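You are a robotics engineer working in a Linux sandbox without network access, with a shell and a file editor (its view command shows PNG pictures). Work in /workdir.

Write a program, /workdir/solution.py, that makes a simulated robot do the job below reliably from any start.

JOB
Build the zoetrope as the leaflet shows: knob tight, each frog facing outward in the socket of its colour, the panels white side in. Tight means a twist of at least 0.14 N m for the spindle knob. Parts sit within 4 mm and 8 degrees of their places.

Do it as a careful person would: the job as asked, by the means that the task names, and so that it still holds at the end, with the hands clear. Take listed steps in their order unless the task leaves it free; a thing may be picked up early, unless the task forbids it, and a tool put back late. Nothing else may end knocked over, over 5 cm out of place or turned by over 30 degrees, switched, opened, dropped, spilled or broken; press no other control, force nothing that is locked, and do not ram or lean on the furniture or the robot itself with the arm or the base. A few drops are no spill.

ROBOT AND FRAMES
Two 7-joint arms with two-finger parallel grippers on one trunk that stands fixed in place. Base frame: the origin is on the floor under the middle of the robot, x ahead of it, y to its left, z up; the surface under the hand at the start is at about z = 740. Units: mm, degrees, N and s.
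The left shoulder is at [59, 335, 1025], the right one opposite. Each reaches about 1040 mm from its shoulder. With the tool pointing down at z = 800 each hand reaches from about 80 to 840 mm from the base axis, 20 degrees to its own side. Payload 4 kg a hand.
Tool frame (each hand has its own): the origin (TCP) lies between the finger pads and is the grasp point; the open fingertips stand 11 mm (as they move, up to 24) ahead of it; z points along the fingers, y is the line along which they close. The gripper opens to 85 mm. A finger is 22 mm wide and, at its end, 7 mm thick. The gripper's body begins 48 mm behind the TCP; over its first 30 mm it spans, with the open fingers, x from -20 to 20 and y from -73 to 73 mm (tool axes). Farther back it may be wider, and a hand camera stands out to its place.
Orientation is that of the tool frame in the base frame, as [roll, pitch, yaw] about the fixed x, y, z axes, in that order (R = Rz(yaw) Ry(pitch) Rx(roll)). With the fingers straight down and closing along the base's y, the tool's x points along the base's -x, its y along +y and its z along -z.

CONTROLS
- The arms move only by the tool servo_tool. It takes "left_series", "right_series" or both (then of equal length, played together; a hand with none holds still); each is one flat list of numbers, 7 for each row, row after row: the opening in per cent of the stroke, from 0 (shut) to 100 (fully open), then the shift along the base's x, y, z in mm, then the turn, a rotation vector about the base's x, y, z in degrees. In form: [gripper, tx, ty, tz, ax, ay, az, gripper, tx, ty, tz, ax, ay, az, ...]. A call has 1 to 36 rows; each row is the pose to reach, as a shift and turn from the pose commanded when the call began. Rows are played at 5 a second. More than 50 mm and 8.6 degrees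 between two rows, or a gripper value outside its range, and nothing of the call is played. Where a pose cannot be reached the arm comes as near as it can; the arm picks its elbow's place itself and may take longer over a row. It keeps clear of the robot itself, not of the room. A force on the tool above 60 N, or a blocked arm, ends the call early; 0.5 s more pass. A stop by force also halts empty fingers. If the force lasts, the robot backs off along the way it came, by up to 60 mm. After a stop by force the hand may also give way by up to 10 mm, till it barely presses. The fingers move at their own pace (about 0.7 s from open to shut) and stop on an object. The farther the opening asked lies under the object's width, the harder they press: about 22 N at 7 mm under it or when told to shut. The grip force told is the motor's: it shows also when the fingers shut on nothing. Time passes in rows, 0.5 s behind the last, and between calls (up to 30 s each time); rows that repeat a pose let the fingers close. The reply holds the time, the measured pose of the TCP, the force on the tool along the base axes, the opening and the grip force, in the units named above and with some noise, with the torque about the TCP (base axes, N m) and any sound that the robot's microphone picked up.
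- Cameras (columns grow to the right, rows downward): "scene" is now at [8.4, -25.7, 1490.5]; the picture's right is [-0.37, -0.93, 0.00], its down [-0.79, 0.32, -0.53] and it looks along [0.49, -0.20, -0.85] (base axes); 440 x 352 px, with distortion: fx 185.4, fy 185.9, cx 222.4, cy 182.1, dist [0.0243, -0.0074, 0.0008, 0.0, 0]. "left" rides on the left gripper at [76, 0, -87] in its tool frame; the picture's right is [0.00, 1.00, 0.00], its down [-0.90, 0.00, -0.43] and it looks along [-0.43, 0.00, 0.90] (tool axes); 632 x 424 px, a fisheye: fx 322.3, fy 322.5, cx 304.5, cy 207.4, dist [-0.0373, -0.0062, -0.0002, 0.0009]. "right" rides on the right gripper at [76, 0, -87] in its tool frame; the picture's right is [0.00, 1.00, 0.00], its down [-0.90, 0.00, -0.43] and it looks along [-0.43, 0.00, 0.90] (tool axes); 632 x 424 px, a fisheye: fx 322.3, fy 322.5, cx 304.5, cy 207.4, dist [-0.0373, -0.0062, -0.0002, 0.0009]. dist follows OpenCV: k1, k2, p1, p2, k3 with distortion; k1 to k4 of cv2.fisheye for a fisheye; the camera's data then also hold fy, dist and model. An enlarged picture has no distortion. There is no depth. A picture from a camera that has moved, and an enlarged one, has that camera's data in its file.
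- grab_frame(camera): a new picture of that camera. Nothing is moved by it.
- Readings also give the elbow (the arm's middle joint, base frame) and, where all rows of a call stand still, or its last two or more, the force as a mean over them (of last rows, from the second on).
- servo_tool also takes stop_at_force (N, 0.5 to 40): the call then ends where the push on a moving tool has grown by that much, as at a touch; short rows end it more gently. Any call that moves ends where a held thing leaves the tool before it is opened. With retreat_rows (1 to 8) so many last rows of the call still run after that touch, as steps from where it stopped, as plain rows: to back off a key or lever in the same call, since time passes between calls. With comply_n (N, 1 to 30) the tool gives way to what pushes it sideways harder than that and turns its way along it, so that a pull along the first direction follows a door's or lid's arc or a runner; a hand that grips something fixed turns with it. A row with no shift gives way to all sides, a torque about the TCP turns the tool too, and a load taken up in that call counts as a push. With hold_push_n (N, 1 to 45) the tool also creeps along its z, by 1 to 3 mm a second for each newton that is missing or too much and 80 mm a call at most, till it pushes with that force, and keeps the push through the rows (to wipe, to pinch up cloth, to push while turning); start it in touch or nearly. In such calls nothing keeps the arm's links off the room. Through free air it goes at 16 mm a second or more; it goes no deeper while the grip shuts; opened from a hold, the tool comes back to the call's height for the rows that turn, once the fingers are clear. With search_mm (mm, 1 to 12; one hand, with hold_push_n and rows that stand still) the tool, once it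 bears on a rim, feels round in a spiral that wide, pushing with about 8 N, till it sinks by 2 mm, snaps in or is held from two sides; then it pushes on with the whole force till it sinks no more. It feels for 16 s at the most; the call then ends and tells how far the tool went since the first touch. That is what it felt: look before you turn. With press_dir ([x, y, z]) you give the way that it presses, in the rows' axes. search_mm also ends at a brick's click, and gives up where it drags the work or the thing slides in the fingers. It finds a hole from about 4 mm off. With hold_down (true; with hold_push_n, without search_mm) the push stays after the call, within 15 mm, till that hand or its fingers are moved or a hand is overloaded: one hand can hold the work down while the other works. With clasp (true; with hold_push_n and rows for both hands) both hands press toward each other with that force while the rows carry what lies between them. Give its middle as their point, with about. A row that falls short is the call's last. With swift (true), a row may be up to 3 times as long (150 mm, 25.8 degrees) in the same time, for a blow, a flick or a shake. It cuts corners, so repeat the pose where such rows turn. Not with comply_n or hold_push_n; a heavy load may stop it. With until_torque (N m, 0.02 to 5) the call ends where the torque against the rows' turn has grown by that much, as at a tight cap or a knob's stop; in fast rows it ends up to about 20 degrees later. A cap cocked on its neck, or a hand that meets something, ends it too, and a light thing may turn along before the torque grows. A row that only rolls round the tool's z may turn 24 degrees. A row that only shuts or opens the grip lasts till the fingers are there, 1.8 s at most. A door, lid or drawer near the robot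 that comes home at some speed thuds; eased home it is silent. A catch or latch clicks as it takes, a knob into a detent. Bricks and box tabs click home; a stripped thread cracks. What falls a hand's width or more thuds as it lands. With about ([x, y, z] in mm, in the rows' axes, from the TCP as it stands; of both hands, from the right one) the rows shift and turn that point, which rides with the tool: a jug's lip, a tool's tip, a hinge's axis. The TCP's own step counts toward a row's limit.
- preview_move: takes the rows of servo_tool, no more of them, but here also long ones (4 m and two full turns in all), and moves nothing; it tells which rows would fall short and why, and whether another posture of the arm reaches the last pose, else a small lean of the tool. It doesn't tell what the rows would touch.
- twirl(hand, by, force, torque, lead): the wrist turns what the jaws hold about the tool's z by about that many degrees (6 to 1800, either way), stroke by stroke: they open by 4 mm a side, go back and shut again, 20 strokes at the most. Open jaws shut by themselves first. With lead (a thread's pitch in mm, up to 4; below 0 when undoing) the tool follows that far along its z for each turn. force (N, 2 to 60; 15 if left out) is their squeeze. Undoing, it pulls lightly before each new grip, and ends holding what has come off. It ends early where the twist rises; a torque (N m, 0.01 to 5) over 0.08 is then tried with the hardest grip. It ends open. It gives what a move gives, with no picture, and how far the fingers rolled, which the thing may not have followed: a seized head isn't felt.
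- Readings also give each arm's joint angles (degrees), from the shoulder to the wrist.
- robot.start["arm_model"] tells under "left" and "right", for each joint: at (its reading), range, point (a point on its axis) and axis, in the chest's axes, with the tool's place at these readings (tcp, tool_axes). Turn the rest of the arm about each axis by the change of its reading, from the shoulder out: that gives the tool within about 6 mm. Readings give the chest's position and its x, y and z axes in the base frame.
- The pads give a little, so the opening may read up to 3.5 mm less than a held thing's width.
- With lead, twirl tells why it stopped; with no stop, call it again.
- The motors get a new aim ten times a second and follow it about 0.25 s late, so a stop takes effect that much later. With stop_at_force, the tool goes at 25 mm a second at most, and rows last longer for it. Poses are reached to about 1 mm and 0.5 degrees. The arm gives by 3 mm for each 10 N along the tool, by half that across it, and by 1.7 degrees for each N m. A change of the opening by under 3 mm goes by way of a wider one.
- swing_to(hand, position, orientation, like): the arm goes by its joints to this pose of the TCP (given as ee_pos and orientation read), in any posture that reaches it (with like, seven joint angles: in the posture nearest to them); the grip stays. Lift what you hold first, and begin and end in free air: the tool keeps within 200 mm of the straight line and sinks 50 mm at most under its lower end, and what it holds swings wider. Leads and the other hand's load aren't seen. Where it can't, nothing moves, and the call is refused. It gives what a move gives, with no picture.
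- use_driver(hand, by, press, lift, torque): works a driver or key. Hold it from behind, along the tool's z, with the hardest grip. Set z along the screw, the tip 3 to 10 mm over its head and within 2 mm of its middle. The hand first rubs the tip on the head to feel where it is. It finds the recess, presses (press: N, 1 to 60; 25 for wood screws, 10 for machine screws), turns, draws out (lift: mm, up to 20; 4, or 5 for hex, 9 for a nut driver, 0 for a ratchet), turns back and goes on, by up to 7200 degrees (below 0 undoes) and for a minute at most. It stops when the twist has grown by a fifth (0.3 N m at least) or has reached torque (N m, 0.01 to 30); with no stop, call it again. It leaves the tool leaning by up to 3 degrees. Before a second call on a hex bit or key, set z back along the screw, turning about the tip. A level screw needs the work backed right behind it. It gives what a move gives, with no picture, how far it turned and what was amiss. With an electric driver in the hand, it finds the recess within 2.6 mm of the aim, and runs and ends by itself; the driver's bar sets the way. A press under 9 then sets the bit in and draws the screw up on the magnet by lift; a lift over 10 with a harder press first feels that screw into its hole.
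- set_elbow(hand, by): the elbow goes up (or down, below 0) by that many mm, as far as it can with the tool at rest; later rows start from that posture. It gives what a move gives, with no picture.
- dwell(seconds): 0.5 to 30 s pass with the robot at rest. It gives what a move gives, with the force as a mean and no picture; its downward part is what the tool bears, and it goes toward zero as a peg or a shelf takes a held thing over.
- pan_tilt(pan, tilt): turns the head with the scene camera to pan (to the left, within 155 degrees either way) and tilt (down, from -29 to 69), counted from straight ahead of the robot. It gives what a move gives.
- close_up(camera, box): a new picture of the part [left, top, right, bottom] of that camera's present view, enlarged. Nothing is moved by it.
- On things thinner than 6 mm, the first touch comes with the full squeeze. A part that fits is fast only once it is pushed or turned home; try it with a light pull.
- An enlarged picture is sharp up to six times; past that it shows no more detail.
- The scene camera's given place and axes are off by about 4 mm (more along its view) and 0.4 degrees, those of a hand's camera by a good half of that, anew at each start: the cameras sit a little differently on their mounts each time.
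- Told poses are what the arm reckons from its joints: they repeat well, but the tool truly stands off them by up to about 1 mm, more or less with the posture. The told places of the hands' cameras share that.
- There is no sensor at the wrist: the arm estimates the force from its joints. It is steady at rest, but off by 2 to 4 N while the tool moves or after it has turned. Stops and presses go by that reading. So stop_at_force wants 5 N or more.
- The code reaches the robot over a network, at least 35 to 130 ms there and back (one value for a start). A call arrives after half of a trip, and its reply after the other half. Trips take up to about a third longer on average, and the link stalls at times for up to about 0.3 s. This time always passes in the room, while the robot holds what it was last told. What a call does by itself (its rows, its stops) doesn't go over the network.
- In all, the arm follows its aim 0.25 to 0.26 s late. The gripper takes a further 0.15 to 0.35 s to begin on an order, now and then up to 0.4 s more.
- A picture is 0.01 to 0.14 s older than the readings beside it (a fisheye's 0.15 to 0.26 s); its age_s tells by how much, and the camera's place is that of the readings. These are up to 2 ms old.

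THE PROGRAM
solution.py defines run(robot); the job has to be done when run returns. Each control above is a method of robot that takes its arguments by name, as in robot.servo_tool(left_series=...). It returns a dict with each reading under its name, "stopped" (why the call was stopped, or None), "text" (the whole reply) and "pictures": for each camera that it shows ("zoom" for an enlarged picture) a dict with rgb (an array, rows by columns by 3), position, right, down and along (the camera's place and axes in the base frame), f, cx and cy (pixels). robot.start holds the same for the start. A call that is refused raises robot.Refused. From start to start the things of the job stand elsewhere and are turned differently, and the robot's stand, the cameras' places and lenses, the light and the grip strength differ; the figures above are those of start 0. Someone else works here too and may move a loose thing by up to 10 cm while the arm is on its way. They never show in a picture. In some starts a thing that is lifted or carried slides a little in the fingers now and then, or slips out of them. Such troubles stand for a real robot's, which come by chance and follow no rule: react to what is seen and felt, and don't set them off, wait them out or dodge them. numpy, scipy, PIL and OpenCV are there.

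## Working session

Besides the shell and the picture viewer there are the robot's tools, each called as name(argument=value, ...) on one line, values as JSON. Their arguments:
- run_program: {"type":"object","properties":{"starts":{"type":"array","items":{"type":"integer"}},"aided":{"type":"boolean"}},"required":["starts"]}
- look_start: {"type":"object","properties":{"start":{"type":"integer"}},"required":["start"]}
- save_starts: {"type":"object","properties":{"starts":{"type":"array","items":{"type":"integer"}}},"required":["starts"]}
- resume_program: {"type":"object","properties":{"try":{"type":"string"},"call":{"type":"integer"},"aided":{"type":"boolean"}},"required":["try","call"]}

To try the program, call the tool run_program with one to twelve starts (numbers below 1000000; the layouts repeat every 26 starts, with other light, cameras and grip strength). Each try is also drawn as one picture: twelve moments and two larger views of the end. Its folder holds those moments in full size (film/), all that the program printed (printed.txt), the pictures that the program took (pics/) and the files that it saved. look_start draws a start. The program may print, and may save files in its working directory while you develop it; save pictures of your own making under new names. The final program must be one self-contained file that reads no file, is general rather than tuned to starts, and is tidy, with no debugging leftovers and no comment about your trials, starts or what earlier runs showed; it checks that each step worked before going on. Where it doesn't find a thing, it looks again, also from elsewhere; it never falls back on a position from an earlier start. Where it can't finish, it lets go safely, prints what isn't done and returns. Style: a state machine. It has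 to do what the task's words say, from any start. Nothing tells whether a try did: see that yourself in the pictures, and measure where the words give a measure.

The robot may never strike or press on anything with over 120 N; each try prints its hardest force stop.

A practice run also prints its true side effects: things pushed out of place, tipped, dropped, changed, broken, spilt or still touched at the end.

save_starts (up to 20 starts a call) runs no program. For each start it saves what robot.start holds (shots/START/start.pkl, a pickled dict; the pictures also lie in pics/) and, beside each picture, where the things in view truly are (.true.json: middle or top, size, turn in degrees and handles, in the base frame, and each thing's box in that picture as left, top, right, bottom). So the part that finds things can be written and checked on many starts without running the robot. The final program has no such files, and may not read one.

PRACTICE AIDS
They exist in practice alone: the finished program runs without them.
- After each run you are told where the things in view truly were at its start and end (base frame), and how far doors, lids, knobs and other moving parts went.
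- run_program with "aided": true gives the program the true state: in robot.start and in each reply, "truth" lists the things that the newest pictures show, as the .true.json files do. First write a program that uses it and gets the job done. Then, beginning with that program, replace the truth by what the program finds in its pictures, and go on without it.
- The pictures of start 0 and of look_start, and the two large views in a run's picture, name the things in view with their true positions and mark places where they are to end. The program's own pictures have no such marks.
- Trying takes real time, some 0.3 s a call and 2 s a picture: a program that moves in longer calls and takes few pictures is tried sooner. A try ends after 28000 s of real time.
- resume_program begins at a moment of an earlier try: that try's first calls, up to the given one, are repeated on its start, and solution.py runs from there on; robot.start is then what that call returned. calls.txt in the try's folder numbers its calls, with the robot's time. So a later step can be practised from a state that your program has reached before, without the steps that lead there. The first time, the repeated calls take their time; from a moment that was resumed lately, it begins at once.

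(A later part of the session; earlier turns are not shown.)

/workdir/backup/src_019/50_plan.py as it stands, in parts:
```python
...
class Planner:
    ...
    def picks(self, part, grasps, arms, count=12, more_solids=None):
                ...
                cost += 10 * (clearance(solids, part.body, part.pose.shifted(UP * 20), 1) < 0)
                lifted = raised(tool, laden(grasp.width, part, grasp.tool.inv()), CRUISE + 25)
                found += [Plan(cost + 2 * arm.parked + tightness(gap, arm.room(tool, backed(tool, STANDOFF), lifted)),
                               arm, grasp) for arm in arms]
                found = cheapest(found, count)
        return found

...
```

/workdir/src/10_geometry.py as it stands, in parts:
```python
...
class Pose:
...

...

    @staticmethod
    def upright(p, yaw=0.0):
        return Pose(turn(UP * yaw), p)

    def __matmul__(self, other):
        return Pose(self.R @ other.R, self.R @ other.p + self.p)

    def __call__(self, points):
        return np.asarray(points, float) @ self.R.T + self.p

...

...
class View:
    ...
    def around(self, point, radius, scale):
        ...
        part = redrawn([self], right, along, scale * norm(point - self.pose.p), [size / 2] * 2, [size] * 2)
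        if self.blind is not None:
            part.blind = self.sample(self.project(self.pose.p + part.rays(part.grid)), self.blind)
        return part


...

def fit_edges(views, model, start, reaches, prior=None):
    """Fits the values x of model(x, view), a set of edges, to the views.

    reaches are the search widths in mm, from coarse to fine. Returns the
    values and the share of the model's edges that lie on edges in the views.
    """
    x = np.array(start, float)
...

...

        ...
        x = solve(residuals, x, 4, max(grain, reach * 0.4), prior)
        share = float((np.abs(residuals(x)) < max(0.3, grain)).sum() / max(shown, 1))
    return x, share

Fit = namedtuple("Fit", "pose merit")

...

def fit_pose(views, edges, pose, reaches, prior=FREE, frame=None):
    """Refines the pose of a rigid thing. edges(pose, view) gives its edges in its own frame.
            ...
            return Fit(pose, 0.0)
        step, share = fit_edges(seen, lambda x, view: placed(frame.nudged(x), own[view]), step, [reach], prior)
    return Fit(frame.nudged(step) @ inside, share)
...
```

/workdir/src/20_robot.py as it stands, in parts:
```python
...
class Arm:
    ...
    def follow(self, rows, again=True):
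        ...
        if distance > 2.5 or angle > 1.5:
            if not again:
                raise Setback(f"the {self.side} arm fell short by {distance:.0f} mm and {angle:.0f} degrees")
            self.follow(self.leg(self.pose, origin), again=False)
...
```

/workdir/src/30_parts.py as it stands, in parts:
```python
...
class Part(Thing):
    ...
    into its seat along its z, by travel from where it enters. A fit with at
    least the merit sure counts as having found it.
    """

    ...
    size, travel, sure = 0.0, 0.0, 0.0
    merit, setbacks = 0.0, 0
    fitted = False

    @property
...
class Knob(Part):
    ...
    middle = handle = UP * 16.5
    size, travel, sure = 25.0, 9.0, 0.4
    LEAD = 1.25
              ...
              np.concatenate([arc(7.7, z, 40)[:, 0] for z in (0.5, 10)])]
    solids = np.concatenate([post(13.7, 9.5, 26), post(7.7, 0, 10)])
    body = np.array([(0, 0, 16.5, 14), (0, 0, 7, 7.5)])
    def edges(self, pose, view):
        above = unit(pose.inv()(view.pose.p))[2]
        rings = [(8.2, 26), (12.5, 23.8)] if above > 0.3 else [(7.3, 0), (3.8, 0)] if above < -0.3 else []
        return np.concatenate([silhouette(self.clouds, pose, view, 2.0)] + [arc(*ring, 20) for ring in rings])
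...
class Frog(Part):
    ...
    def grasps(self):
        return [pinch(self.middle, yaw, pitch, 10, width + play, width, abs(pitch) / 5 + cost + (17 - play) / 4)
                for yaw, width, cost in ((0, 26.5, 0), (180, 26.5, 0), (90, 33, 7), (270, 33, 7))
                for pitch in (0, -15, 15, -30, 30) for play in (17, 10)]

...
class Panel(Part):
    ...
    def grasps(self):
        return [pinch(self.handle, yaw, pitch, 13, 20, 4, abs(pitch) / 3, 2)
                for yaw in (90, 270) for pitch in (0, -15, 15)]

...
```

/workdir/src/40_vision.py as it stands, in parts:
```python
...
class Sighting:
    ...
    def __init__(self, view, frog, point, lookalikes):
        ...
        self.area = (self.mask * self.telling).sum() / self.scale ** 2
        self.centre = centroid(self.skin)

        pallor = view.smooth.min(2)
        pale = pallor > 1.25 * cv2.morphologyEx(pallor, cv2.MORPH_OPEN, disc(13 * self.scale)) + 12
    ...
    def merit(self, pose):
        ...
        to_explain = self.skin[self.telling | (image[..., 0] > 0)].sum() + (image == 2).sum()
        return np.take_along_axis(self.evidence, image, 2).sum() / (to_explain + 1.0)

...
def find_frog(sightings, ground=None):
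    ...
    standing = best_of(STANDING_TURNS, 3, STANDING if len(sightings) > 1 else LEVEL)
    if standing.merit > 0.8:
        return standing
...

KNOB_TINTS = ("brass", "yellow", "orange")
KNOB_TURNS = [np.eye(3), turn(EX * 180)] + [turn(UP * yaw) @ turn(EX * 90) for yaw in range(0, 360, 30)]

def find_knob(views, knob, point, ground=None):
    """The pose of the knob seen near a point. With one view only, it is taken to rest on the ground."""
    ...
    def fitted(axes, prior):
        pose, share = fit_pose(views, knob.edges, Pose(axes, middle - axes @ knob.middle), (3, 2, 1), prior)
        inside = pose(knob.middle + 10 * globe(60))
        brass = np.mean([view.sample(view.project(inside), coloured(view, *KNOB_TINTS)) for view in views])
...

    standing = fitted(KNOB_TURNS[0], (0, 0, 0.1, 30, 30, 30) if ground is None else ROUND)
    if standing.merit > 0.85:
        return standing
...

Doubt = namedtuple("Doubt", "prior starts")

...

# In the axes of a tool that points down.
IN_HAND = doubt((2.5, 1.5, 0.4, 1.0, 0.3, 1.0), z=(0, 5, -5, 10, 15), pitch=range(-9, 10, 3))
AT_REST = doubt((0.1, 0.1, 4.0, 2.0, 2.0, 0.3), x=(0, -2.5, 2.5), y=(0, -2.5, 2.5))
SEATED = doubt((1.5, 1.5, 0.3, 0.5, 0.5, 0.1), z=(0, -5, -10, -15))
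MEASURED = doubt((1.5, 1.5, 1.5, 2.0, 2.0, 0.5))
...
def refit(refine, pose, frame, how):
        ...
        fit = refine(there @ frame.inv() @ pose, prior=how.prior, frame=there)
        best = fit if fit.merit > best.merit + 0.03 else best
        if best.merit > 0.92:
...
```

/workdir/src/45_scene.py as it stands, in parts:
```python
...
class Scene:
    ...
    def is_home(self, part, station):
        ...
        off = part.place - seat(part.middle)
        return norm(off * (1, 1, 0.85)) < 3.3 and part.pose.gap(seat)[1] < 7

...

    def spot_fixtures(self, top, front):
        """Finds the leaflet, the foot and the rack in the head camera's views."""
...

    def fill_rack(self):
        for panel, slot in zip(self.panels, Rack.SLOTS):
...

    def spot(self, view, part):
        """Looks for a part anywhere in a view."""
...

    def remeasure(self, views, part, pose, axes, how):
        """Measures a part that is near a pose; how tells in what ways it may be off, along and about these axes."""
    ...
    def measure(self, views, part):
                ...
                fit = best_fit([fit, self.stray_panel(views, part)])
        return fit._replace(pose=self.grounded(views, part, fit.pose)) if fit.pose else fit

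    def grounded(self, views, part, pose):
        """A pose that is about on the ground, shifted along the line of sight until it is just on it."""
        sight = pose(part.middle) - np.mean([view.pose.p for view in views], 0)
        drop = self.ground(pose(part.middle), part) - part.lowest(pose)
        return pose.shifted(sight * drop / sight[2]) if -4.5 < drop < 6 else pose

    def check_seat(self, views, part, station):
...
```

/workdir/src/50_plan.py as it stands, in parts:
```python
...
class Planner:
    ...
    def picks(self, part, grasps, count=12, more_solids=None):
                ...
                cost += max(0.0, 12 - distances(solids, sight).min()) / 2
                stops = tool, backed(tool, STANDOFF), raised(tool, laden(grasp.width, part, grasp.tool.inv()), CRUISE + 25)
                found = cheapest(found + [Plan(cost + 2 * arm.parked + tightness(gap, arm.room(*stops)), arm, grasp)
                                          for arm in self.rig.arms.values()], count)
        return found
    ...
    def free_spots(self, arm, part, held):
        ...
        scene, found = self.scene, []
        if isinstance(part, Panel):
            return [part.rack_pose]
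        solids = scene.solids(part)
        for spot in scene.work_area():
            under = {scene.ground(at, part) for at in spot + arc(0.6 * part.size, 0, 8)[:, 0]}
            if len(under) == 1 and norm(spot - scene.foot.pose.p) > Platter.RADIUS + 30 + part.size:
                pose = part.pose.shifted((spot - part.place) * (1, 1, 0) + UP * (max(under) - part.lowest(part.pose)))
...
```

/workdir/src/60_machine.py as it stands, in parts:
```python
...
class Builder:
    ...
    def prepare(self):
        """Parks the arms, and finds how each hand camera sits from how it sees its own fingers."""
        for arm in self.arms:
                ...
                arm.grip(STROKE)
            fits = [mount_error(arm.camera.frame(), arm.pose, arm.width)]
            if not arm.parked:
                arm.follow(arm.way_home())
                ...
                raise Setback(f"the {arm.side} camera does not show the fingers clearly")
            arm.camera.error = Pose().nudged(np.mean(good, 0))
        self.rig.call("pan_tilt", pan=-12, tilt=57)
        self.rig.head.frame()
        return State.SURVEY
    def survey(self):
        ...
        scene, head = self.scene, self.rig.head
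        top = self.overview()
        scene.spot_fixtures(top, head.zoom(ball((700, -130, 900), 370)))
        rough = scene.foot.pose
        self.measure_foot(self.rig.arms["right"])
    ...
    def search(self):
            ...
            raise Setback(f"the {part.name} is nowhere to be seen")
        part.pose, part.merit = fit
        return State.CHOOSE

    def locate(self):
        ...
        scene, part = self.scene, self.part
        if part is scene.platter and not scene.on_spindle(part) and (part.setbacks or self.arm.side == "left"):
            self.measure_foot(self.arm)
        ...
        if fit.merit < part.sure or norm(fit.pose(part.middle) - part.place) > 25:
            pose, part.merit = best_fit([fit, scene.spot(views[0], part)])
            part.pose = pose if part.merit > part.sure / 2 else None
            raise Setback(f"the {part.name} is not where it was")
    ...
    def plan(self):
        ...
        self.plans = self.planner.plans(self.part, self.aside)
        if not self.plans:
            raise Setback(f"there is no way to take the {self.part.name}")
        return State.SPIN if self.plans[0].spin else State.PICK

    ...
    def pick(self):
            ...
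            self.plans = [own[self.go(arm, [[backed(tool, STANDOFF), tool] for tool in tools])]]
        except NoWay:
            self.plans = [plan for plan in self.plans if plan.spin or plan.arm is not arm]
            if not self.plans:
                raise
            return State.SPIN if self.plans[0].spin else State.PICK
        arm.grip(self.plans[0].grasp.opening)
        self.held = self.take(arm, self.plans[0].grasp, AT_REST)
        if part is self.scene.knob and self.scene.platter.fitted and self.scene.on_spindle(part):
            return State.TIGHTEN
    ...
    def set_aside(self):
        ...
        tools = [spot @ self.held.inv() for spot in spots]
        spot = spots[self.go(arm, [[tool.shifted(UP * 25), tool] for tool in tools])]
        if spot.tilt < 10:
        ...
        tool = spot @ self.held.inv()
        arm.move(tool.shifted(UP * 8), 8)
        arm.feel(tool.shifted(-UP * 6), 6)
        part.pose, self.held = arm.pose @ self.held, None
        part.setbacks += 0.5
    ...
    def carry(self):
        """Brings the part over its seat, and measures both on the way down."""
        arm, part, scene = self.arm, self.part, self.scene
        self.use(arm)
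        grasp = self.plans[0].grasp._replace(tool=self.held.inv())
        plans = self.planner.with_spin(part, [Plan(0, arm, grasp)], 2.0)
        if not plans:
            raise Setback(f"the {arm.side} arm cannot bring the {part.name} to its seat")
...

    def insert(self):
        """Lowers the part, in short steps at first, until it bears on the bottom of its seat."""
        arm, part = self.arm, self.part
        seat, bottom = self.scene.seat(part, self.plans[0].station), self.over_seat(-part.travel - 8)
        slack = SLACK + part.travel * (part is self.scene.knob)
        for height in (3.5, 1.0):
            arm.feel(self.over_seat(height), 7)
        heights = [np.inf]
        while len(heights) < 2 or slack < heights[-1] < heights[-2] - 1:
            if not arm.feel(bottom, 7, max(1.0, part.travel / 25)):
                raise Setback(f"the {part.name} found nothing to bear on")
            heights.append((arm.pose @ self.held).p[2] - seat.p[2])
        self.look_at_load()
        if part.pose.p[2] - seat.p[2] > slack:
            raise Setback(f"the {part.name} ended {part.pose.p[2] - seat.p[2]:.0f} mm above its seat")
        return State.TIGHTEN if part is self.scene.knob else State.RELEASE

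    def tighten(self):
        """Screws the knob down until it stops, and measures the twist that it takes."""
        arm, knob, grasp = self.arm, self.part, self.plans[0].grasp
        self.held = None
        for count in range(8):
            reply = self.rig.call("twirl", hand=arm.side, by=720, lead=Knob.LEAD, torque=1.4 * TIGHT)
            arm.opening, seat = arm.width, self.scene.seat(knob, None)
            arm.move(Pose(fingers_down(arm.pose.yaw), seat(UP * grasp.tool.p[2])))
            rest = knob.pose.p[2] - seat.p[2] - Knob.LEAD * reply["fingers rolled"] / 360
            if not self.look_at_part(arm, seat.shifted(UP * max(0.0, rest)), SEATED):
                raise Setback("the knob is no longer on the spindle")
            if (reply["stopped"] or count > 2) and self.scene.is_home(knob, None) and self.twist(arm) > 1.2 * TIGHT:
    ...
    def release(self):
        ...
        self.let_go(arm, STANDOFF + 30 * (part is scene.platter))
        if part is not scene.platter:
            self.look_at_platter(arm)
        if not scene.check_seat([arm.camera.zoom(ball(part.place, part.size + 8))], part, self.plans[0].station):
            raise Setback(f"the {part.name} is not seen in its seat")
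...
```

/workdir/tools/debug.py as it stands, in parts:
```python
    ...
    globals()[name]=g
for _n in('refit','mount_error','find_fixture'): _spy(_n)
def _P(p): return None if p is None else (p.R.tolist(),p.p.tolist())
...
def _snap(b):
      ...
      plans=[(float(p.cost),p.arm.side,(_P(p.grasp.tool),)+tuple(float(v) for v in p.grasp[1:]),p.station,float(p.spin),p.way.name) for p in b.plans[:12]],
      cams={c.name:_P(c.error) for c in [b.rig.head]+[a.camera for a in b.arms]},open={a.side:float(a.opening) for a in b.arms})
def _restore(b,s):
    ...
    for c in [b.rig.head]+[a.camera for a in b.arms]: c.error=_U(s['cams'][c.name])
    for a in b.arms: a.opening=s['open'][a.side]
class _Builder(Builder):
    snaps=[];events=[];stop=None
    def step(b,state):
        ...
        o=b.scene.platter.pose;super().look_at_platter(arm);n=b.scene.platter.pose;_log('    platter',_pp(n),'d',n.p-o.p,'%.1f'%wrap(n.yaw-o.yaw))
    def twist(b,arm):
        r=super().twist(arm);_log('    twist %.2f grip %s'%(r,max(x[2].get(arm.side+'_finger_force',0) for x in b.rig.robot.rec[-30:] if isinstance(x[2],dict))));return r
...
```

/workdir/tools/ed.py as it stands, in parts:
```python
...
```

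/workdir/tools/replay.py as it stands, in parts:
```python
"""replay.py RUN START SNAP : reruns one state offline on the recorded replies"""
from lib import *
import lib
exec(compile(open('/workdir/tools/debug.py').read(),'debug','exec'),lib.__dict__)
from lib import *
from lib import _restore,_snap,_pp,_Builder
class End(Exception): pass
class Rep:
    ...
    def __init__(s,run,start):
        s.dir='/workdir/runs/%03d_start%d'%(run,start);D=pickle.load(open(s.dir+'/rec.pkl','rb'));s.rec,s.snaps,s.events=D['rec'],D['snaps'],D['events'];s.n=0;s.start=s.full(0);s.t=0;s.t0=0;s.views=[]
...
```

View /workdir/pics/a.png

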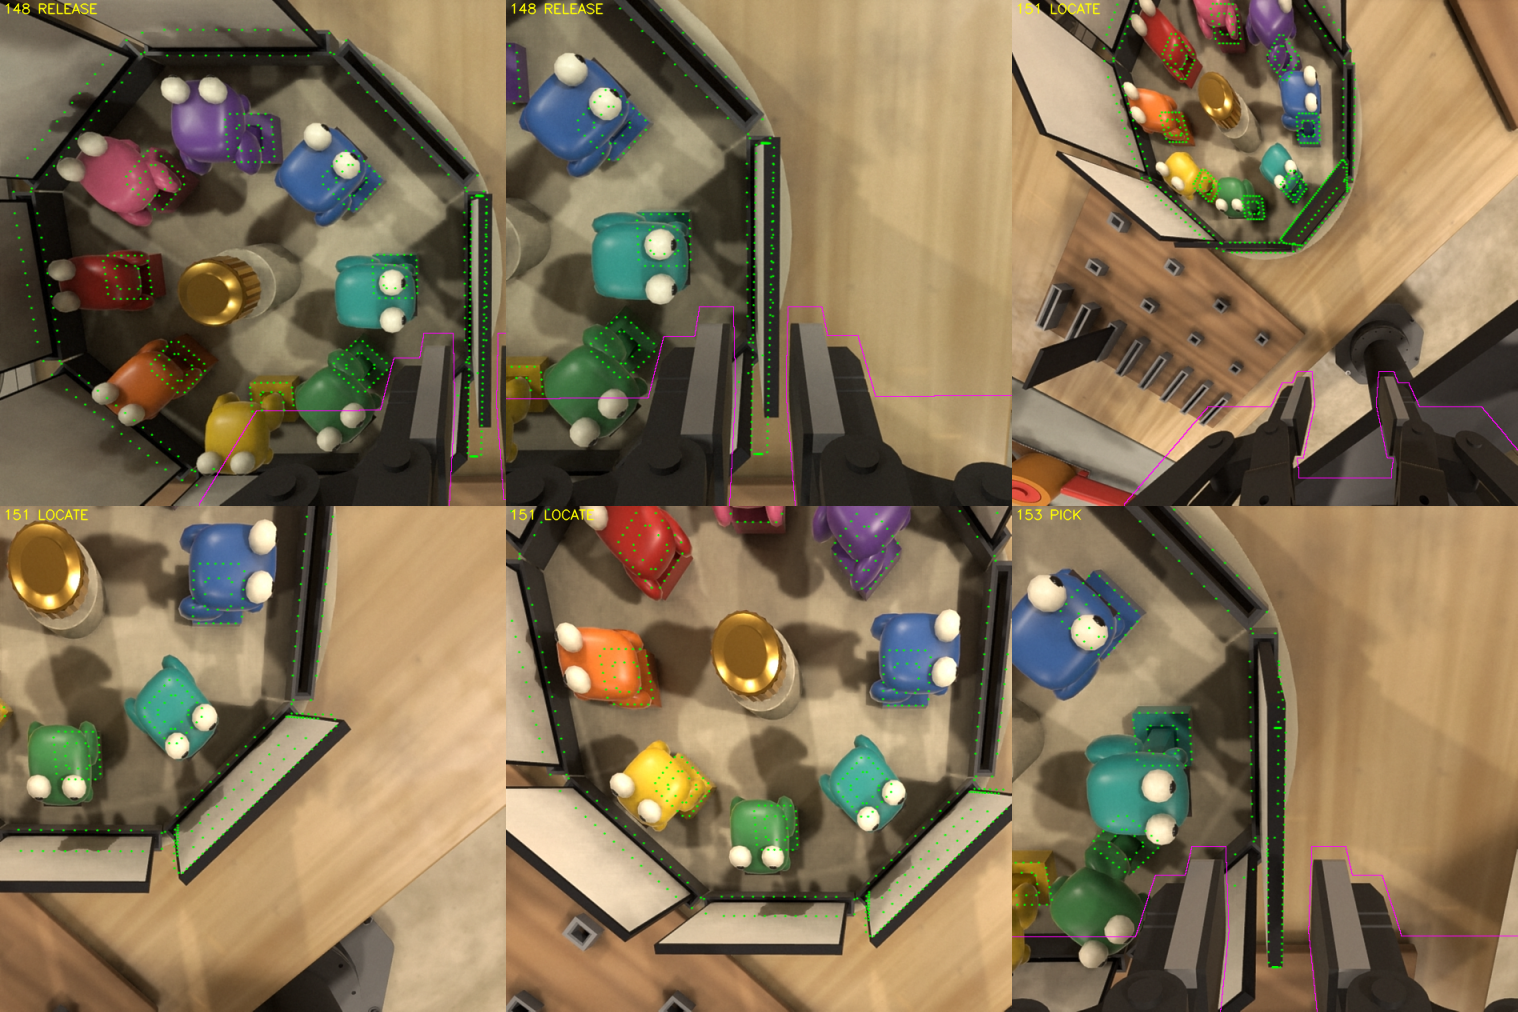

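```bash
cd /workdir/tools && python3 - <<'E'
from ed import *
# knob model and finder
between('30','    size, travel, sure = 25.0, 9.0, 0.4','    solids = np.concatenate([post(13.7','''    size, travel, sure = 25.0, 9.0, 0.5
    LEAD, HEIGHT = 1.25, 26.0
    PROFILE = ((13.6, 9.6), (13.7, 22.0), (13.5, 23.0), (8.25, HEIGHT))
    UPPER_RINGS, LOWER_RINGS = [(8.25, HEIGHT), (12.5, 23.75)], [(7.6, 0.4), (4.3, 0), (3.4, 1.5)]
    clouds = [np.concatenate([arc(radius, z, 60)[:, 0] for radius, z in PROFILE]),
              np.concatenate([arc(7.9, z, 40)[:, 0] for z in (0.4, 10)])]
''')
sub('30','rings = [(8.2, 26), (12.5, 23.8)] if above > 0.3 else [(7.3, 0), (3.8, 0)] if above < -0.3 else []','rings = self.UPPER_RINGS if above > 0.3 else self.LOWER_RINGS if above < -0.3 else []')
between('40','KNOB_TINTS = ','def find_knob','''KNOB_TURNS = [turn(EX * 180)] + [turn(UP * yaw) @ turn(EX * tilt) for yaw in range(0, 360, 30) for tilt in (50, 90)]


def knob_likeness(view, knob, pose):
    """Whether a knob at this pose would be of brass, with a dark bore and an even cap; 1 at best."""
    brass = view.sample(view.project(pose(knob.middle + 11 * globe(90))), coloured(view, "brass")).mean()
    above = unit(pose.inv()(view.pose.p))[2]
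    inner, outer = (view.sample(view.project(pose(arc(radius, knob.HEIGHT * (above > 0), 24)[:, 0]))).sum(1)
                    for radius in (2.0, 5.8))
    bore = np.percentile(inner, 25) < 0.45 * np.median(outer)
    return min(1.0, 0.4 + 2 * brass) * (1.0 if abs(above) < 0.5 or bore == (above < 0) else 0.5)


''')
between('40','        inside = pose(knob.middle + 10','    standing = fitted','''        return Fit(pose, share * np.mean([knob_likeness(view, knob, pose) for view in views]))

''')
sub('40','standing = fitted(KNOB_TURNS[0], (0','standing = fitted(np.eye(3), (0')
sub('40','if standing.merit > 0.85:','if standing.merit > 0.8:')
# yellow frog identity
sub('40','''        self.centre = centroid(self.skin)
''','''        self.centre = centroid(self.skin)
        self.purity = (self.skin * coloured(view, frog.colour)).sum() / (self.skin.sum() + 1)
''')
sub('40','return np.take_along_axis(self.evidence, image, 2).sum() / (to_explain + 1.0)','return np.take_along_axis(self.evidence, image, 2).sum() / (to_explain + 1.0) * min(1.0, 0.6 + self.purity)')
# doubts
between('40','Doubt = namedtuple','# In the axes of','''Doubt = namedtuple("Doubt", "prior starts margin")


def doubt(prior, x=(0,), y=(0,), z=(0,), pitch=(0,), margin=0.03):
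    """How a part may be off its expected pose.

    prior tells how firmly it is held there. It is fitted from each offset in
    turn, and a farther one must be better by the margin.
    """
    starts = np.array(list(itertools.product(x, y, z, [0], pitch, [0])), float)
    return Doubt(prior, sorted(starts, key=norm), margin)


''')
sub('40','z=(0, -5, -10, -15))','z=(0, -5, -10, -15), margin=0.12)')
sub('40','fit.merit > best.merit + 0.03','fit.merit > best.merit + how.margin')
# parts
sub('30','''    least the merit sure counts as having found it.
    """''','''    least the merit sure counts as having found it. misses are the places where
    it was looked for in vain, and barred are the arms that found no way to it.
    """''')
sub('30','''    merit, setbacks = 0.0, 0
''','''    merit, setbacks = 0.0, 0
    misses = barred = ()
''')
sub('30','''        return [pinch(self.middle, yaw, pitch, 10, width + play, width, abs(pitch) / 5 + cost + (17 - play) / 4)
                for yaw, width, cost in ((0, 26.5, 0), (180, 26.5, 0), (90, 33, 7), (270, 33, 7))
                for pitch in (0, -15, 15, -30, 30) for play in (17, 10)]''','''        return [pinch(self.middle, yaw, pitch, 10, width + play, width, cost + more + (17 - play) / 4)
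                for yaw, width, cost in ((0, 26.5, 0), (180, 26.5, 0), (90, 33, 7), (270, 33, 7))
                for pitch, more in ((0, 0), (15, 2), (30, 6), (-15, 7), (-30, 14)) for play in (17, 10)]''')
sub('30','''        return [pinch(self.handle, yaw, pitch, 13, 20, 4, abs(pitch) / 3, 2)
                for yaw in (90, 270) for pitch in (0, -15, 15)]''','''        return [pinch(self.handle, yaw, pitch, 13, 20, 4, pitch / 4, 2) for yaw in (90, 270) for pitch in (0, 12, 24)]''')
# scene
sub('45','''        return norm(off * (1, 1, 0.85)) < 3.3 and''','''        return norm(off * (1, 1, 0.85 if off[2] > 0 else 0.3)) < 3.3 and''')
between('45','    def spot(self, view, part):','    def remeasure','''    def spot(self, view, part, within=np.inf):
        """Looks for a part in a view: for a frog or the knob, within so much of where it was seen."""
        if part is self.platter:
            rough = find_platter(view, TABLE + BOARD)
            return rough if rough.merit > 0.35 else NOTHING
        if isinstance(part, Panel):
            return self.stray_panel([view], part)
        places = [place for place in self.patches(view, part) if not part.pose or norm(place - part.place) < within]
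        return best_fit(self.weighed(part, find_knob([view], part, place, self.ground(place)) if part is self.knob
                                     else find_frog(self.sightings([view], part, place), self.ground(place)))
                        for place in places[:4])

    @staticmethod
    def weighed(part, fit):
        """A fit with less merit for each time that the part was looked for there in vain."""
        misses = sum(norm((fit.pose(part.middle) - place)[:2]) < 35 for place in part.misses if fit.pose)
        return fit._replace(merit=fit.merit - 0.1 * misses)

    def foot_has_moved(self, view):
        """Whether a view shows the foot at another place; takes note of it."""
        x, y, _ = self.foot.pose.p
        pose, merit = find_fixture(view, self.foot, (x - 120, x + 120), (y - 120, y + 120), [0])
        collar = view.project(pose(arc(15, Foot.COLLAR, 20)[:, 0]))
        brass = np.mean(view.sample(collar, coloured(view, *Knob.tints)) * view.shows(collar))
        has_moved = merit > 0.35 and brass > 0.6 and pose.gap(self.foot.pose)[0] > 8
        if has_moved:
            self.foot.pose = pose
        return has_moved

    def refresh(self, view, *left_out):
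        """Takes note of the foot, the loose frogs and the knob, if a view shows them clearly."""
        if not self.platter.fitted:
            self.foot_has_moved(view)
        for part in self.small_loose_parts():
            known = part.pose and part.merit > part.sure
            pose, merit = NOTHING if part in left_out else self.spot(view, part, 140 if known else np.inf)
            if merit > part.sure and view.shows(view.project(pose(part.body[:, :3]))).all():
                if not known or merit > part.merit - 0.08 or norm(pose(part.middle) - part.place) > 30:
                    part.pose, part.merit = pose, merit

''')
sub('45','''        return fit._replace(pose=self.grounded(views, part, fit.pose)) if fit.pose else fit

    def grounded(self, views, part, pose):
        """A pose that is about on the ground, shifted along the line of sight until it is just on it."""
        sight = pose(part.middle) - np.mean([view.pose.p for view in views], 0)
        drop = self.ground(pose(part.middle), part) - part.lowest(pose)
        return pose.shifted(sight * drop / sight[2]) if -4.5 < drop < 6 else pose
''','''        return self.grounded(views, part, *fit) if fit.pose else fit

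    def grounded(self, views, part, pose, merit):
        """Shifts a pose that is about on the ground along the line of sight onto it, and doubts one in mid-air."""
        sight = pose(part.middle) - np.mean([view.pose.p for view in views], 0)
        drop = self.ground(pose(part.middle), part) - part.lowest(pose)
        if -4.5 < drop < 6:
            return Fit(pose.shifted(sight * drop / sight[2]), merit)
        return Fit(pose, merit * (1.0 if clearance(self.solids(part), part.body, pose) < 12 else 0.75))
''')
# robot
sub('20','''            if not again:
''','''            if not again or norm(self._read("contact_force")) > 10:
''')
# planner
sub('50','''                stops = tool, backed(tool, STANDOFF), raised(tool, laden(grasp.width, part, grasp.tool.inv()), CRUISE + 25)
                found = cheapest(found + [Plan(cost + 2 * arm.parked + tightness(gap, arm.room(*stops)), arm, grasp)
                                          for arm in self.rig.arms.values()], count)''','''                lifted = raised(tool, laden(grasp.width, part, grasp.tool.inv()), CRUISE + 25)
                stops = tool, backed(tool, STANDOFF), lifted
                found = cheapest(found + [Plan(cost + 2 * arm.parked + tightness(gap, arm.room(*stops)), arm, grasp)
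                                          for arm in self.rig.arms.values() if arm not in part.barred], count)''')
# machine
sub('60','''            fits = [mount_error(arm.camera.frame(), arm.pose, arm.width)]
''','''            first, pads = arm.camera.frame(), arm.pose(pad_points(arm.width))
            fits = [mount_error(first, arm.pose, arm.width)]
''')
sub('60','''            first, pads = arm.camera.frame(), arm.pose(pad_points(arm.width))
            fits = [mount_error(first, arm.pose, arm.width)]
''','''            fits = [mount_error(arm.camera.frame(), arm.pose, arm.width)]
''')
sub('60','''            arm.camera.error = Pose().nudged(np.mean(good, 0))
''','''            arm.camera.error = Pose().nudged(np.mean(good, 0))
            arm.camera.balance(arm.camera.frame(), arm.pose(pad_points(arm.width)))
''')
sub('60','''"""Parks the arms, and finds how each hand camera sits from how it sees its own fingers."""''','''"""Parks the arms, and corrects each hand camera by how it sees its own fingers."""''')
sub('60','''        top = self.overview()
        scene.spot_fixtures(top, head.zoom(ball((700, -130, 900), 370)))
''','''        front = head.zoom(ball((700, -130, 900), 370))
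        scene.spot_fixture(front, scene.leaflet, (480, 900), (-450, 200), np.arange(-20, 21, 2.5))
        head.balance(front, scene.leaflet.pose(Leaflet.CLOUD), Leaflet.PAPER)
        top = self.overview()
        scene.spot_fixture(top, scene.foot, (230, 750), (-450, 200), [0])
        scene.spot_fixture(top, scene.rack, (300, 700), (40, 480), np.arange(-10, 11, 2))
        scene.fill_rack()
''')
between('45','    def spot_fixtures','    def fill_rack','''    @staticmethod
    def spot_fixture(view, thing, xs, ys, yaws):
        pose, merit = find_fixture(view, thing, xs, ys, yaws)
        if merit < 0.25:
            raise Setback(f"the {thing.name} was not found")
        thing.pose = pose

''')
sub('60','''        if part is scene.platter and not scene.on_spindle(part) and (part.setbacks or self.arm.side == "left"):''','''        if part is scene.platter and not scene.on_spindle(part):''')
sub('60','''            pose, part.merit = best_fit([fit, scene.spot(views[0], part)])
''','''            part.misses += (part.place,)
            pose, part.merit = best_fit([scene.weighed(part, fit), scene.spot(views[0], part)])
''')
sub('60','''        part.pose, part.merit = fit
        if part is scene.platter and scene.is_home''','''        (part.pose, part.merit), part.misses = fit, ()
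        if part is scene.platter and scene.is_home''')
sub('60','''        except NoWay:
            self.plans = [plan for plan in self.plans if plan.spin or plan.arm is not arm]
            if not self.plans:
                raise
            return State.SPIN if self.plans[0].spin else State.PICK
''','''        except NoWay:
            part.barred += (arm,)
            return State.PLAN
''')
sub('60','''        if not self.plans:
            raise Setback(f"there is no way''','''        if not self.plans:
            self.part.barred = ()
            raise Setback(f"there is no way''')
sub('60','''        self.held = self.take(arm, self.plans[0].grasp, AT_REST)
''','''        self.held, part.barred = self.take(arm, self.plans[0].grasp, AT_REST), ()
''')
sub('60','''        spot = spots[self.go(arm, [[tool.shifted(UP * 25), tool] for tool in tools])]''','''        spot = spots[self.go(arm, [[tool.shifted(UP * 40), tool] for tool in tools])]''')
sub('60','''        arm.move(tool.shifted(UP * 8), 8)
        arm.feel(tool.shifted(-UP * 6), 6)
''','''        arm.move(tool.shifted(UP * 30), 8)
        arm.feel(tool.shifted(-UP * 6), 6, 1.5)
''')
sub('60','''        arm, part, scene = self.arm, self.part, self.scene
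        self.use(arm)
        grasp =''','''        arm, part, scene = self.arm, self.part, self.scene
        self.use(arm)
        if part is scene.platter and scene.foot_has_moved(self.rig.head.zoom(ball(scene.foot.pose.p, 220))):
            raise Setback("the foot is not where it was")
        grasp =''')
between('60','    def insert(self):','    def tighten','''    def insert(self):
        """Lowers the part into its seat. If it catches, it is tried a little to either side of the camera's guess."""
        arm, part = self.arm, self.part
        slack = SLACK + part.travel * (part is self.scene.knob)
        for hop in (0.0, 2.2, -2.2):
            height = self.lower(hop * level(arm.pose.yaw), slack)
            if height < slack:
                return State.TIGHTEN if part is self.scene.knob else State.RELEASE
            arm.feel(arm.pose.shifted(UP * max(3.0, part.travel + 5 - height)), 20)
        raise Setback(f"the {part.name} ended {height:.0f} mm above its seat")

    def lower(self, shift, slack):
        """Lowers the part, in short steps at first, until it bears on something; returns its height over its seat."""
        arm, part = self.arm, self.part
        seat, bottom = self.scene.seat(part, self.plans[0].station), self.over_seat(-part.travel - 8).shifted(shift)
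        for height in (3.5, 1.0):
            arm.feel(self.over_seat(height).shifted(shift), 7)
        heights = [np.inf]
        while len(heights) < 2 or slack < heights[-1] < heights[-2] - 1:
            if not arm.feel(bottom, 7, max(1.0, part.travel / 25)):
                raise Setback(f"the {part.name} found nothing to bear on")
            heights.append((arm.pose @ self.held).p[2] - seat.p[2])
        if heights[-1] > slack or not isinstance(part, Panel):
            self.look_at_load()
        part.pose = arm.pose @ self.held
        return part.pose.p[2] - seat.p[2]

''')
sub('60','''        if part is not scene.platter:
            self.look_at_platter(arm)
        if not scene.check_seat(''','''        if isinstance(part, Panel):
            with contextlib.suppress(Setback):
                arm.move(arm.pose.shifted(50 * part.pose.R[:, 0]), 15)
        if part is not scene.platter:
            self.look_at_platter(arm)
        if not scene.check_seat(''')
E
python3 - <<'E'
import re
s=open('debug.py').read()
s=s.replace("open={a.side:float(a.opening) for a in b.arms})","open={a.side:float(a.opening) for a in b.arms},\n      casts={c.name:c.cast.tolist() for c in [b.rig.head]+[a.camera for a in b.arms]},racked={p.name:_P(p.rack_pose) for p in b.scene.panels})")
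s=s.replace("    for a in b.arms: a.opening=s['open'][a.side]","    for a in b.arms: a.opening=s['open'][a.side]\n    for c in [b.rig.head]+[a.camera for a in b.arms]: c.cast=np.array(s.get('casts',{}).get(c.name,(1.11,1,.87)))\n    for p,sl in zip(b.scene.panels,Rack.SLOTS): p.rack_pose=b.scene.rack.pose and b.scene.rack.pose@sl")
s=s.replace("for _n in('refit','mount_error','find_fixture')","for _n in('refit','mount_error')")
s=s.replace("    def twist(b,arm):","    def measure_foot(b,arm):\n        super().measure_foot(arm);_log('    foot',_pp(b.scene.foot.pose))\n    def twist(b,arm):")
open('debug.py','w').write(s)
s=open('replay.py').read()
s=s.replace("_restore(b,sn);s.n=n\n","_restore(b,sn);s.n=n\n        if 'casts' not in sn:\n            for a in b.arms: a.camera.cast=pickle.load(open('/tmp/cast.pkl','rb')).get(s.key+(a.side,),a.camera.cast)\n").replace("s.dir='/workdir","s.key=(run,start);s.dir='/workdir")
open('replay.py','w').write(s)
E
cat > rerun.py <<'E'
"""rerun.py RUN STARTS(comma) STATES(comma) PARTREGEX : replays states offline and prints old and new merits"""
from replay import *
from replay import _pp
import re,lib,io
from multiprocessing import Pool
run=int(sys.argv[1])
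def one(start):
    R=Rep(run,start);out=[];old=re.split(r'(?m)^== ',open(R.dir+'/trace.txt').read())[1:]
    for k,(name,n,sn) in enumerate(R.snaps[:-1]):
        if name in sys.argv[3].split(',') and re.search(sys.argv[4],sn['part'] or ''):
            lib._LOG=io.StringIO();b,r=R.step(k);t=lib._LOG.getvalue();f=lambda t:' '.join(re.findall(r'refit m(\S+)',t))
            nx=R.snaps[k+1][2]['things'].get(sn['part'])
            out.append('%d/%d %s %s | %s -> %s'%(start,k,name[:4],(sn['part'] or '').replace(' frog',''),f(old[k]),f(t) if not os.environ.get('D') else ' '.join(re.findall(r'refit (.*) tip',t)))+(' | m%.2f -> %.2f %s'%(nx[1].get('merit',0),b.part.merit,_pp(b.part.pose)) if name=='LOCATE' else ''))
    return out
for o in Pool(2).imap(one,map(int,sys.argv[2].split(','))): print('\n'.join(o))
E
sed -i 's/^from lib import _restore,_snap,_pp,_Builder/from lib import _restore,_snap,_pp,_Builder\nArm.follow_real=Arm.follow\ndef _follow(a,rows,again=True):\n    r=a.rig.robot\n    while r.n+1<len(r.rec) and r.rec[r.n+1][0] in("servo_tool","preview_move") and "stop_at_force" not in r.rec[r.n+1][1]:\n        r.n+=1\n        if r.rec[r.n][0]=="servo_tool": a.rig.reading.update(r.rec[r.n][2])\nArm.follow=_follow;Arm.can_follow=lambda *a:True\ndef _grip(a,o): a.opening=min(o,STROKE);_follow(a,[])\nArm.grip=_grip/' replay.py
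time python3 rerun.py 20 0,4,5,15,16,20,24 LOCATE,PICK,CARRY knob
```

```text
0/10 LOCA knob |  ->  | m0.58 -> 0.59 [351.4 -499.6 750.6] y0.0 t0.0
0/12 PICK knob | 0.85 -> 0.77
0/13 CARR knob | 0.86 0.90 -> 0.91 0.93
4/22 LOCA knob |  ->  | m0.56 -> 0.60 [368.4 -195.8 739.6] y0.0 t0.0
4/24 PICK knob | 0.86 -> 0.76
4/25 CARR knob | 0.90 0.87 -> 0.93 0.94
5/15 LOCA knob |  ->  | m0.62 -> 0.61 [293.6 -250.3 739.6] y-0.0 t0.0
5/17 PICK knob | 0.90 -> 0.77
5/20 LOCA knob |  ->  | m0.45 -> 0.39 [355.2 -141.9 739.6] y-0.0 t0.0
5/22 PICK knob | 0.80 -> 0.75
5/23 CARR knob | 0.82 0.81 -> 0.74 0.79
15/10 LOCA knob |  ->  | m0.64 -> 0.66 [392.3 -233.0 739.6] y0.0 t0.0
15/12 PICK knob | 0.90 -> 0.80
15/13 CARR knob | 0.89 0.89 -> 0.77 0.91
16/10 LOCA knob |  ->  | m0.55 -> 0.73 [486.0 -387.6 766.0] y0.0 t179.7
16/12 PICK knob | 0.51 -> 0.41
16/13 CARR knob | 0.41 0.49 -> 0.42 0.56
16/18 LOCA knob |  ->  | m0.00 -> 0.63 [368.9 -273.2 784.3] y-144.4 t52.0
16/22 LOCA knob |  ->  | m0.38 -> 0.13 None
16/25 LOCA knob |  ->  | m0.44 -> 0.17 None
16/29 LOCA knob |  ->  | m0.44 -> 0.02 None
16/31 PICK knob | 0.39 -> 0.33
20/10 LOCA knob |  ->  | m0.74 -> 0.62 [240.8 -277.2 739.6] y0.0 t0.0
20/12 PICK knob | 0.95 -> 0.84
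20/13 CARR knob | 0.90 0.89 -> 0.93 0.84
24/10 LOCA knob |  ->  | m0.69 -> 0.66 [273.4 -193.8 739.6] y0.0 t0.0
24/12 PICK knob | 0.90 -> 0.72
24/15 LOCA knob |  ->  | m0.66 -> 0.71 [334.7 -99.6 739.6] y0.0 t0.0
24/17 PICK knob | 0.91 -> 0.82
24/18 CARR knob | 0.92 0.93 -> 0.95 0.84
real	0m29.894s
user	0m56.412s
sys	0m0.475s
```

```bash
cd /workdir/tools && cat > k7.py <<'E'
from replay import *
ims=[];lb=[]
for s,k in((0,10),(5,15),(5,20),(16,18),(20,10)):
    R=Rep(20,s);b,r=R.step(k);kn=b.scene.knob
    for v in R.views[:2]:
        a=v.around(kn.place,30,5);ims.append(overlay(a,[kn],.8));lb.append('%d/%d %.2f'%(s,k,knob_likeness(v,kn,kn.pose)))
sheet('a',ims[::2]+ims[1::2],5,1,lb[::2]+lb[1::2])
E
python3 k7.py >/dev/null
```

```text
(no output)
```

View /workdir/pics/a.png

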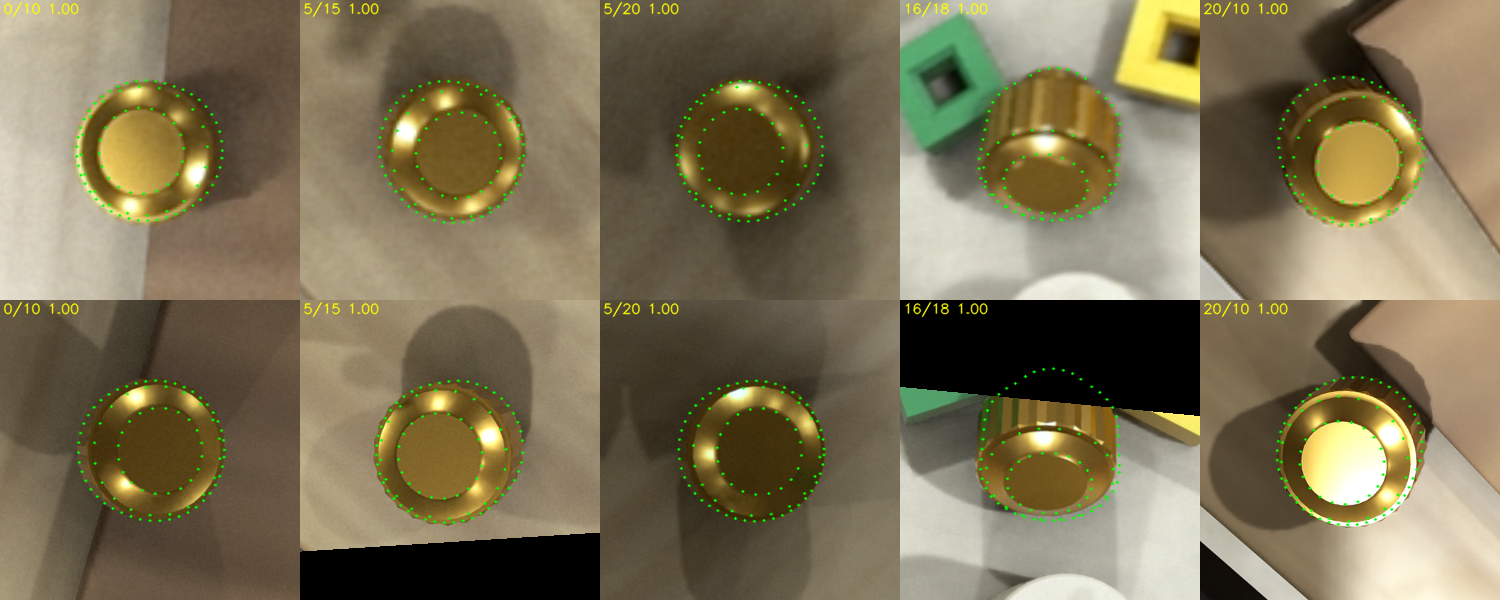

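```bash
cd /workdir/tools && python3 - <<'E'
from ed import *
sub('10','''        if self.blind is not None:
            part.blind = self.sample(self.project(self.pose.p + part.rays(part.grid)), self.blind)
''','''        part.blind = 1 - self.shows(self.project(self.pose.p + part.rays(part.grid)), 0).astype(np.uint8)
''')
sub('10','def fit_edges(views, model, start, reaches, prior=None):','def fit_edges(views, model, start, reaches, prior, tolerance):')
sub('10','''    values and the share of the model's edges that lie on edges in the views.
''','''    values and the share of the model's edges that lie, within the tolerance,
    on edges in the views.
''')
sub('10','max(0.3, grain)).sum()','max(tolerance, grain)).sum()')
sub('10','def fit_pose(views, edges, pose, reaches, prior=FREE, frame=None):','def fit_pose(views, edges, pose, reaches, prior=FREE, frame=None, tolerance=0.3):')
sub('10','''        step, share = fit_edges(seen, lambda x, view: placed(frame.nudged(x), own[view]), step, [reach], prior)''','''        step, share = fit_edges(seen, lambda x, view: placed(frame.nudged(x), own[view]), step, reach, prior, tolerance)''')
between('10','def fit_edges(','Fit = namedtuple','''def fit_edges(views, model, start, reach, prior, tolerance):
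    """Fits the values x of model(x, view), a set of edges, to the edges within reach (mm) in the views.

    Returns the values and the share of the model's edges that then lie within the tolerance.
    """
    matches, shown = [], 0
    for view in views:
        edges = model(start, view)
        scale = view.scale(edges[:, 0].mean(0))
        matches.append((view, scale) + find_edges(view, edges, max(2.0, reach * scale)))
        shown += view.shows(view.project(edges[:, 0]), 3 + reach * scale).sum()

    def residuals(values):
        return np.concatenate([((view.project(model(values, view)[ok, 0]) - pixels[ok]) * normal[ok]).sum(1) / scale
                               for view, scale, pixels, normal, ok in matches])

    if sum(match[4].sum() for match in matches) < 2 * len(start) + 2:
        return start, 0.0
    grain = 0.7 / min(match[1] for match in matches)
    x = solve(residuals, start, 4, max(grain, reach * 0.4), prior)
    return x, float((np.abs(residuals(x)) < max(tolerance, grain)).sum() / max(shown, 1))


''')
sub('40','''        pose, share = fit_pose(views, knob.edges, Pose(axes, middle - axes @ knob.middle), (3, 2, 1), prior)
''','''        start = Pose(axes, middle - axes @ knob.middle)
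        pose, share = fit_pose(views, knob.edges, start, (3, 2, 1), prior, tolerance=0.5)
''')
E
grep -n "fit_edges" ../src/*.py | cut -c1-80; python3 rerun.py 20 0,4,5,15,16,20,24,1 LOCATE knob | cut -c1-100; time python3 rerun.py 20 4,15,0,20 LOCATE,PICK,CARRY,RELEASE 'blue|yellow' | cut -c1-100
```

```text
../src/10_geometry.py:343:def fit_edges(views, model, start, reach, prior, toler
../src/10_geometry.py:388:        step, share = fit_edges(seen, lambda x, view: 
0/10 LOCA knob |  ->  | m0.58 -> 0.72 [351.4 -499.6 750.6] y0.0 t0.0
4/22 LOCA knob |  ->  | m0.56 -> 0.75 [368.4 -195.8 739.6] y0.0 t0.0
5/15 LOCA knob |  ->  | m0.62 -> 0.79 [293.6 -250.3 739.6] y-0.0 t0.0
5/20 LOCA knob |  ->  | m0.45 -> 0.62 [355.2 -141.9 739.6] y-0.0 t0.0
15/10 LOCA knob |  ->  | m0.64 -> 0.75 [392.3 -233.0 739.6] y0.0 t0.0
16/10 LOCA knob |  ->  | m0.55 -> 0.85 [486.0 -387.6 766.0] y0.0 t179.7
16/18 LOCA knob |  ->  | m0.00 -> 0.76 [368.9 -273.2 784.3] y-144.4 t52.0
16/22 LOCA knob |  ->  | m0.38 -> 0.16 None
16/25 LOCA knob |  ->  | m0.44 -> 0.29 [573.4 221.8 786.8] y31.9 t91.6
16/29 LOCA knob |  ->  | m0.44 -> 0.09 None
20/10 LOCA knob |  ->  | m0.74 -> 0.82 [240.8 -277.2 739.6] y0.0 t0.0
24/10 LOCA knob |  ->  | m0.69 -> 0.73 [273.4 -193.8 739.6] y0.0 t0.0
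24/15 LOCA knob |  ->  | m0.66 -> 0.75 [334.7 -99.6 739.6] y0.0 t0.0
1/28 LOCA knob |  ->  | m0.39 -> 0.26 [642.4 -66.1 788.1] y-0.0 t0.0
1/31 LOCA knob |  ->  | m0.40 -> 0.38 [641.9 -54.8 767.9] y55.8 t89.6
1/34 LOCA knob |  ->  | m0.40 -> 0.39 [643.7 -53.5 808.5] y-7.4 t92.5
1/49 LOCA knob |  ->  | m0.39 -> 0.33 [641.5 -69.2 786.5] y0.0 t0.0
1/52 LOCA knob |  ->  | m0.47 -> 0.27 [643.1 -70.0 791.4] y0.0 t0.0
1/55 LOCA knob |  ->  | m0.49 -> 0.31 [644.7 -96.0 778.1] y147.4 t57.8
1/58 LOCA knob |  ->  | m0.40 -> 0.51 [641.7 -54.5 769.5] y55.3 t89.8
1/61 LOCA knob |  ->  | m0.55 -> 0.29 [642.8 -70.9 791.5] y-0.0 t0.0
4/51 LOCA yellow |  ->  | m0.95 -> 0.96 [427.2 5.6 740.0] y-99.9 t0.0
4/53 PICK yellow | 0.99 -> 1.00
4/54 CARR yellow | 0.95 0.97 -> 0.97 0.98
4/56 RELE yellow | 1.02 -> 1.02
4/65 LOCA blue |  ->  | m0.88 -> 0.96 [386.9 333.1 740.0] y-10.8 t0.0
4/67 PICK blue | 0.78 -> 0.93
4/68 CARR blue | 0.68 0.15 -> 0.91 0.94
4/71 CARR blue | 0.49 0.32 -> 0.90 0.92
4/73 RELE blue | 0.00 -> 0.00
4/76 LOCA blue | 0.00 -> 0.00 | m0.58 -> 0.90 [548.6 -110.1 795.8] y-27.7 t94.6
15/46 LOCA yellow |  ->  | m0.91 -> 0.90 [508.0 87.3 751.0] y33.8 t0.0
15/48 PICK yellow | 0.96 -> 0.95
15/49 CARR yellow | 1.00 1.00 -> 1.00 1.00
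15/51 RELE yellow | 0.93 -> 0.93
15/60 LOCA blue |  ->  | m0.95 -> 0.91 [486.6 257.1 740.0] y102.3 t0.0
15/63 LOCA blue |  ->  | m0.95 -> 0.92 [487.3 256.5 740.0] y102.3 t0.0
15/65 PICK blue | 0.97 -> 0.94
15/66 CARR blue | 0.99 0.96 -> 0.96 0.95
15/69 CARR blue | 0.98 0.96 -> 0.96 0.96
15/71 RELE blue | 0.96 -> 0.95
0/46 LOCA yellow |  ->  | m0.94 -> 0.94 [584.9 242.3 740.0] y-34.6 t0.0
0/48 PICK yellow | 0.92 -> 0.92
0/49 CARR yellow | 0.89 0.84 -> 0.90 0.85
0/51 RELE yellow | 0.89 -> 0.90
0/60 LOCA blue |  ->  | m0.99 -> 0.96 [467.7 251.9 740.0] y-112.2 t0.0
0/62 PICK blue | 1.02 -> 1.00
0/63 CARR blue | 1.03 1.03 -> 1.03 1.03
0/65 RELE blue | 1.01 -> 1.01
20/32 LOCA yellow |  ->  | m0.92 -> 0.91 [386.4 94.1 751.0] y142.0 t0.0
20/34 PICK yellow | 0.98 -> 0.98
20/35 CARR yellow | 0.93 0.93 -> 0.95 0.95
20/37 RELE yellow | 1.00 -> 1.00
20/76 LOCA blue |  ->  | m0.95 -> 0.93 [436.5 174.0 751.0] y-103.9 t0.0
20/78 PICK blue | 0.97 -> 0.94
20/79 CARR blue | 0.93 0.94 -> 0.92 0.92
20/81 RELE blue | 0.96 -> 0.96
real	0m40.571s
user	1m7.057s
sys	0m0.753s
```

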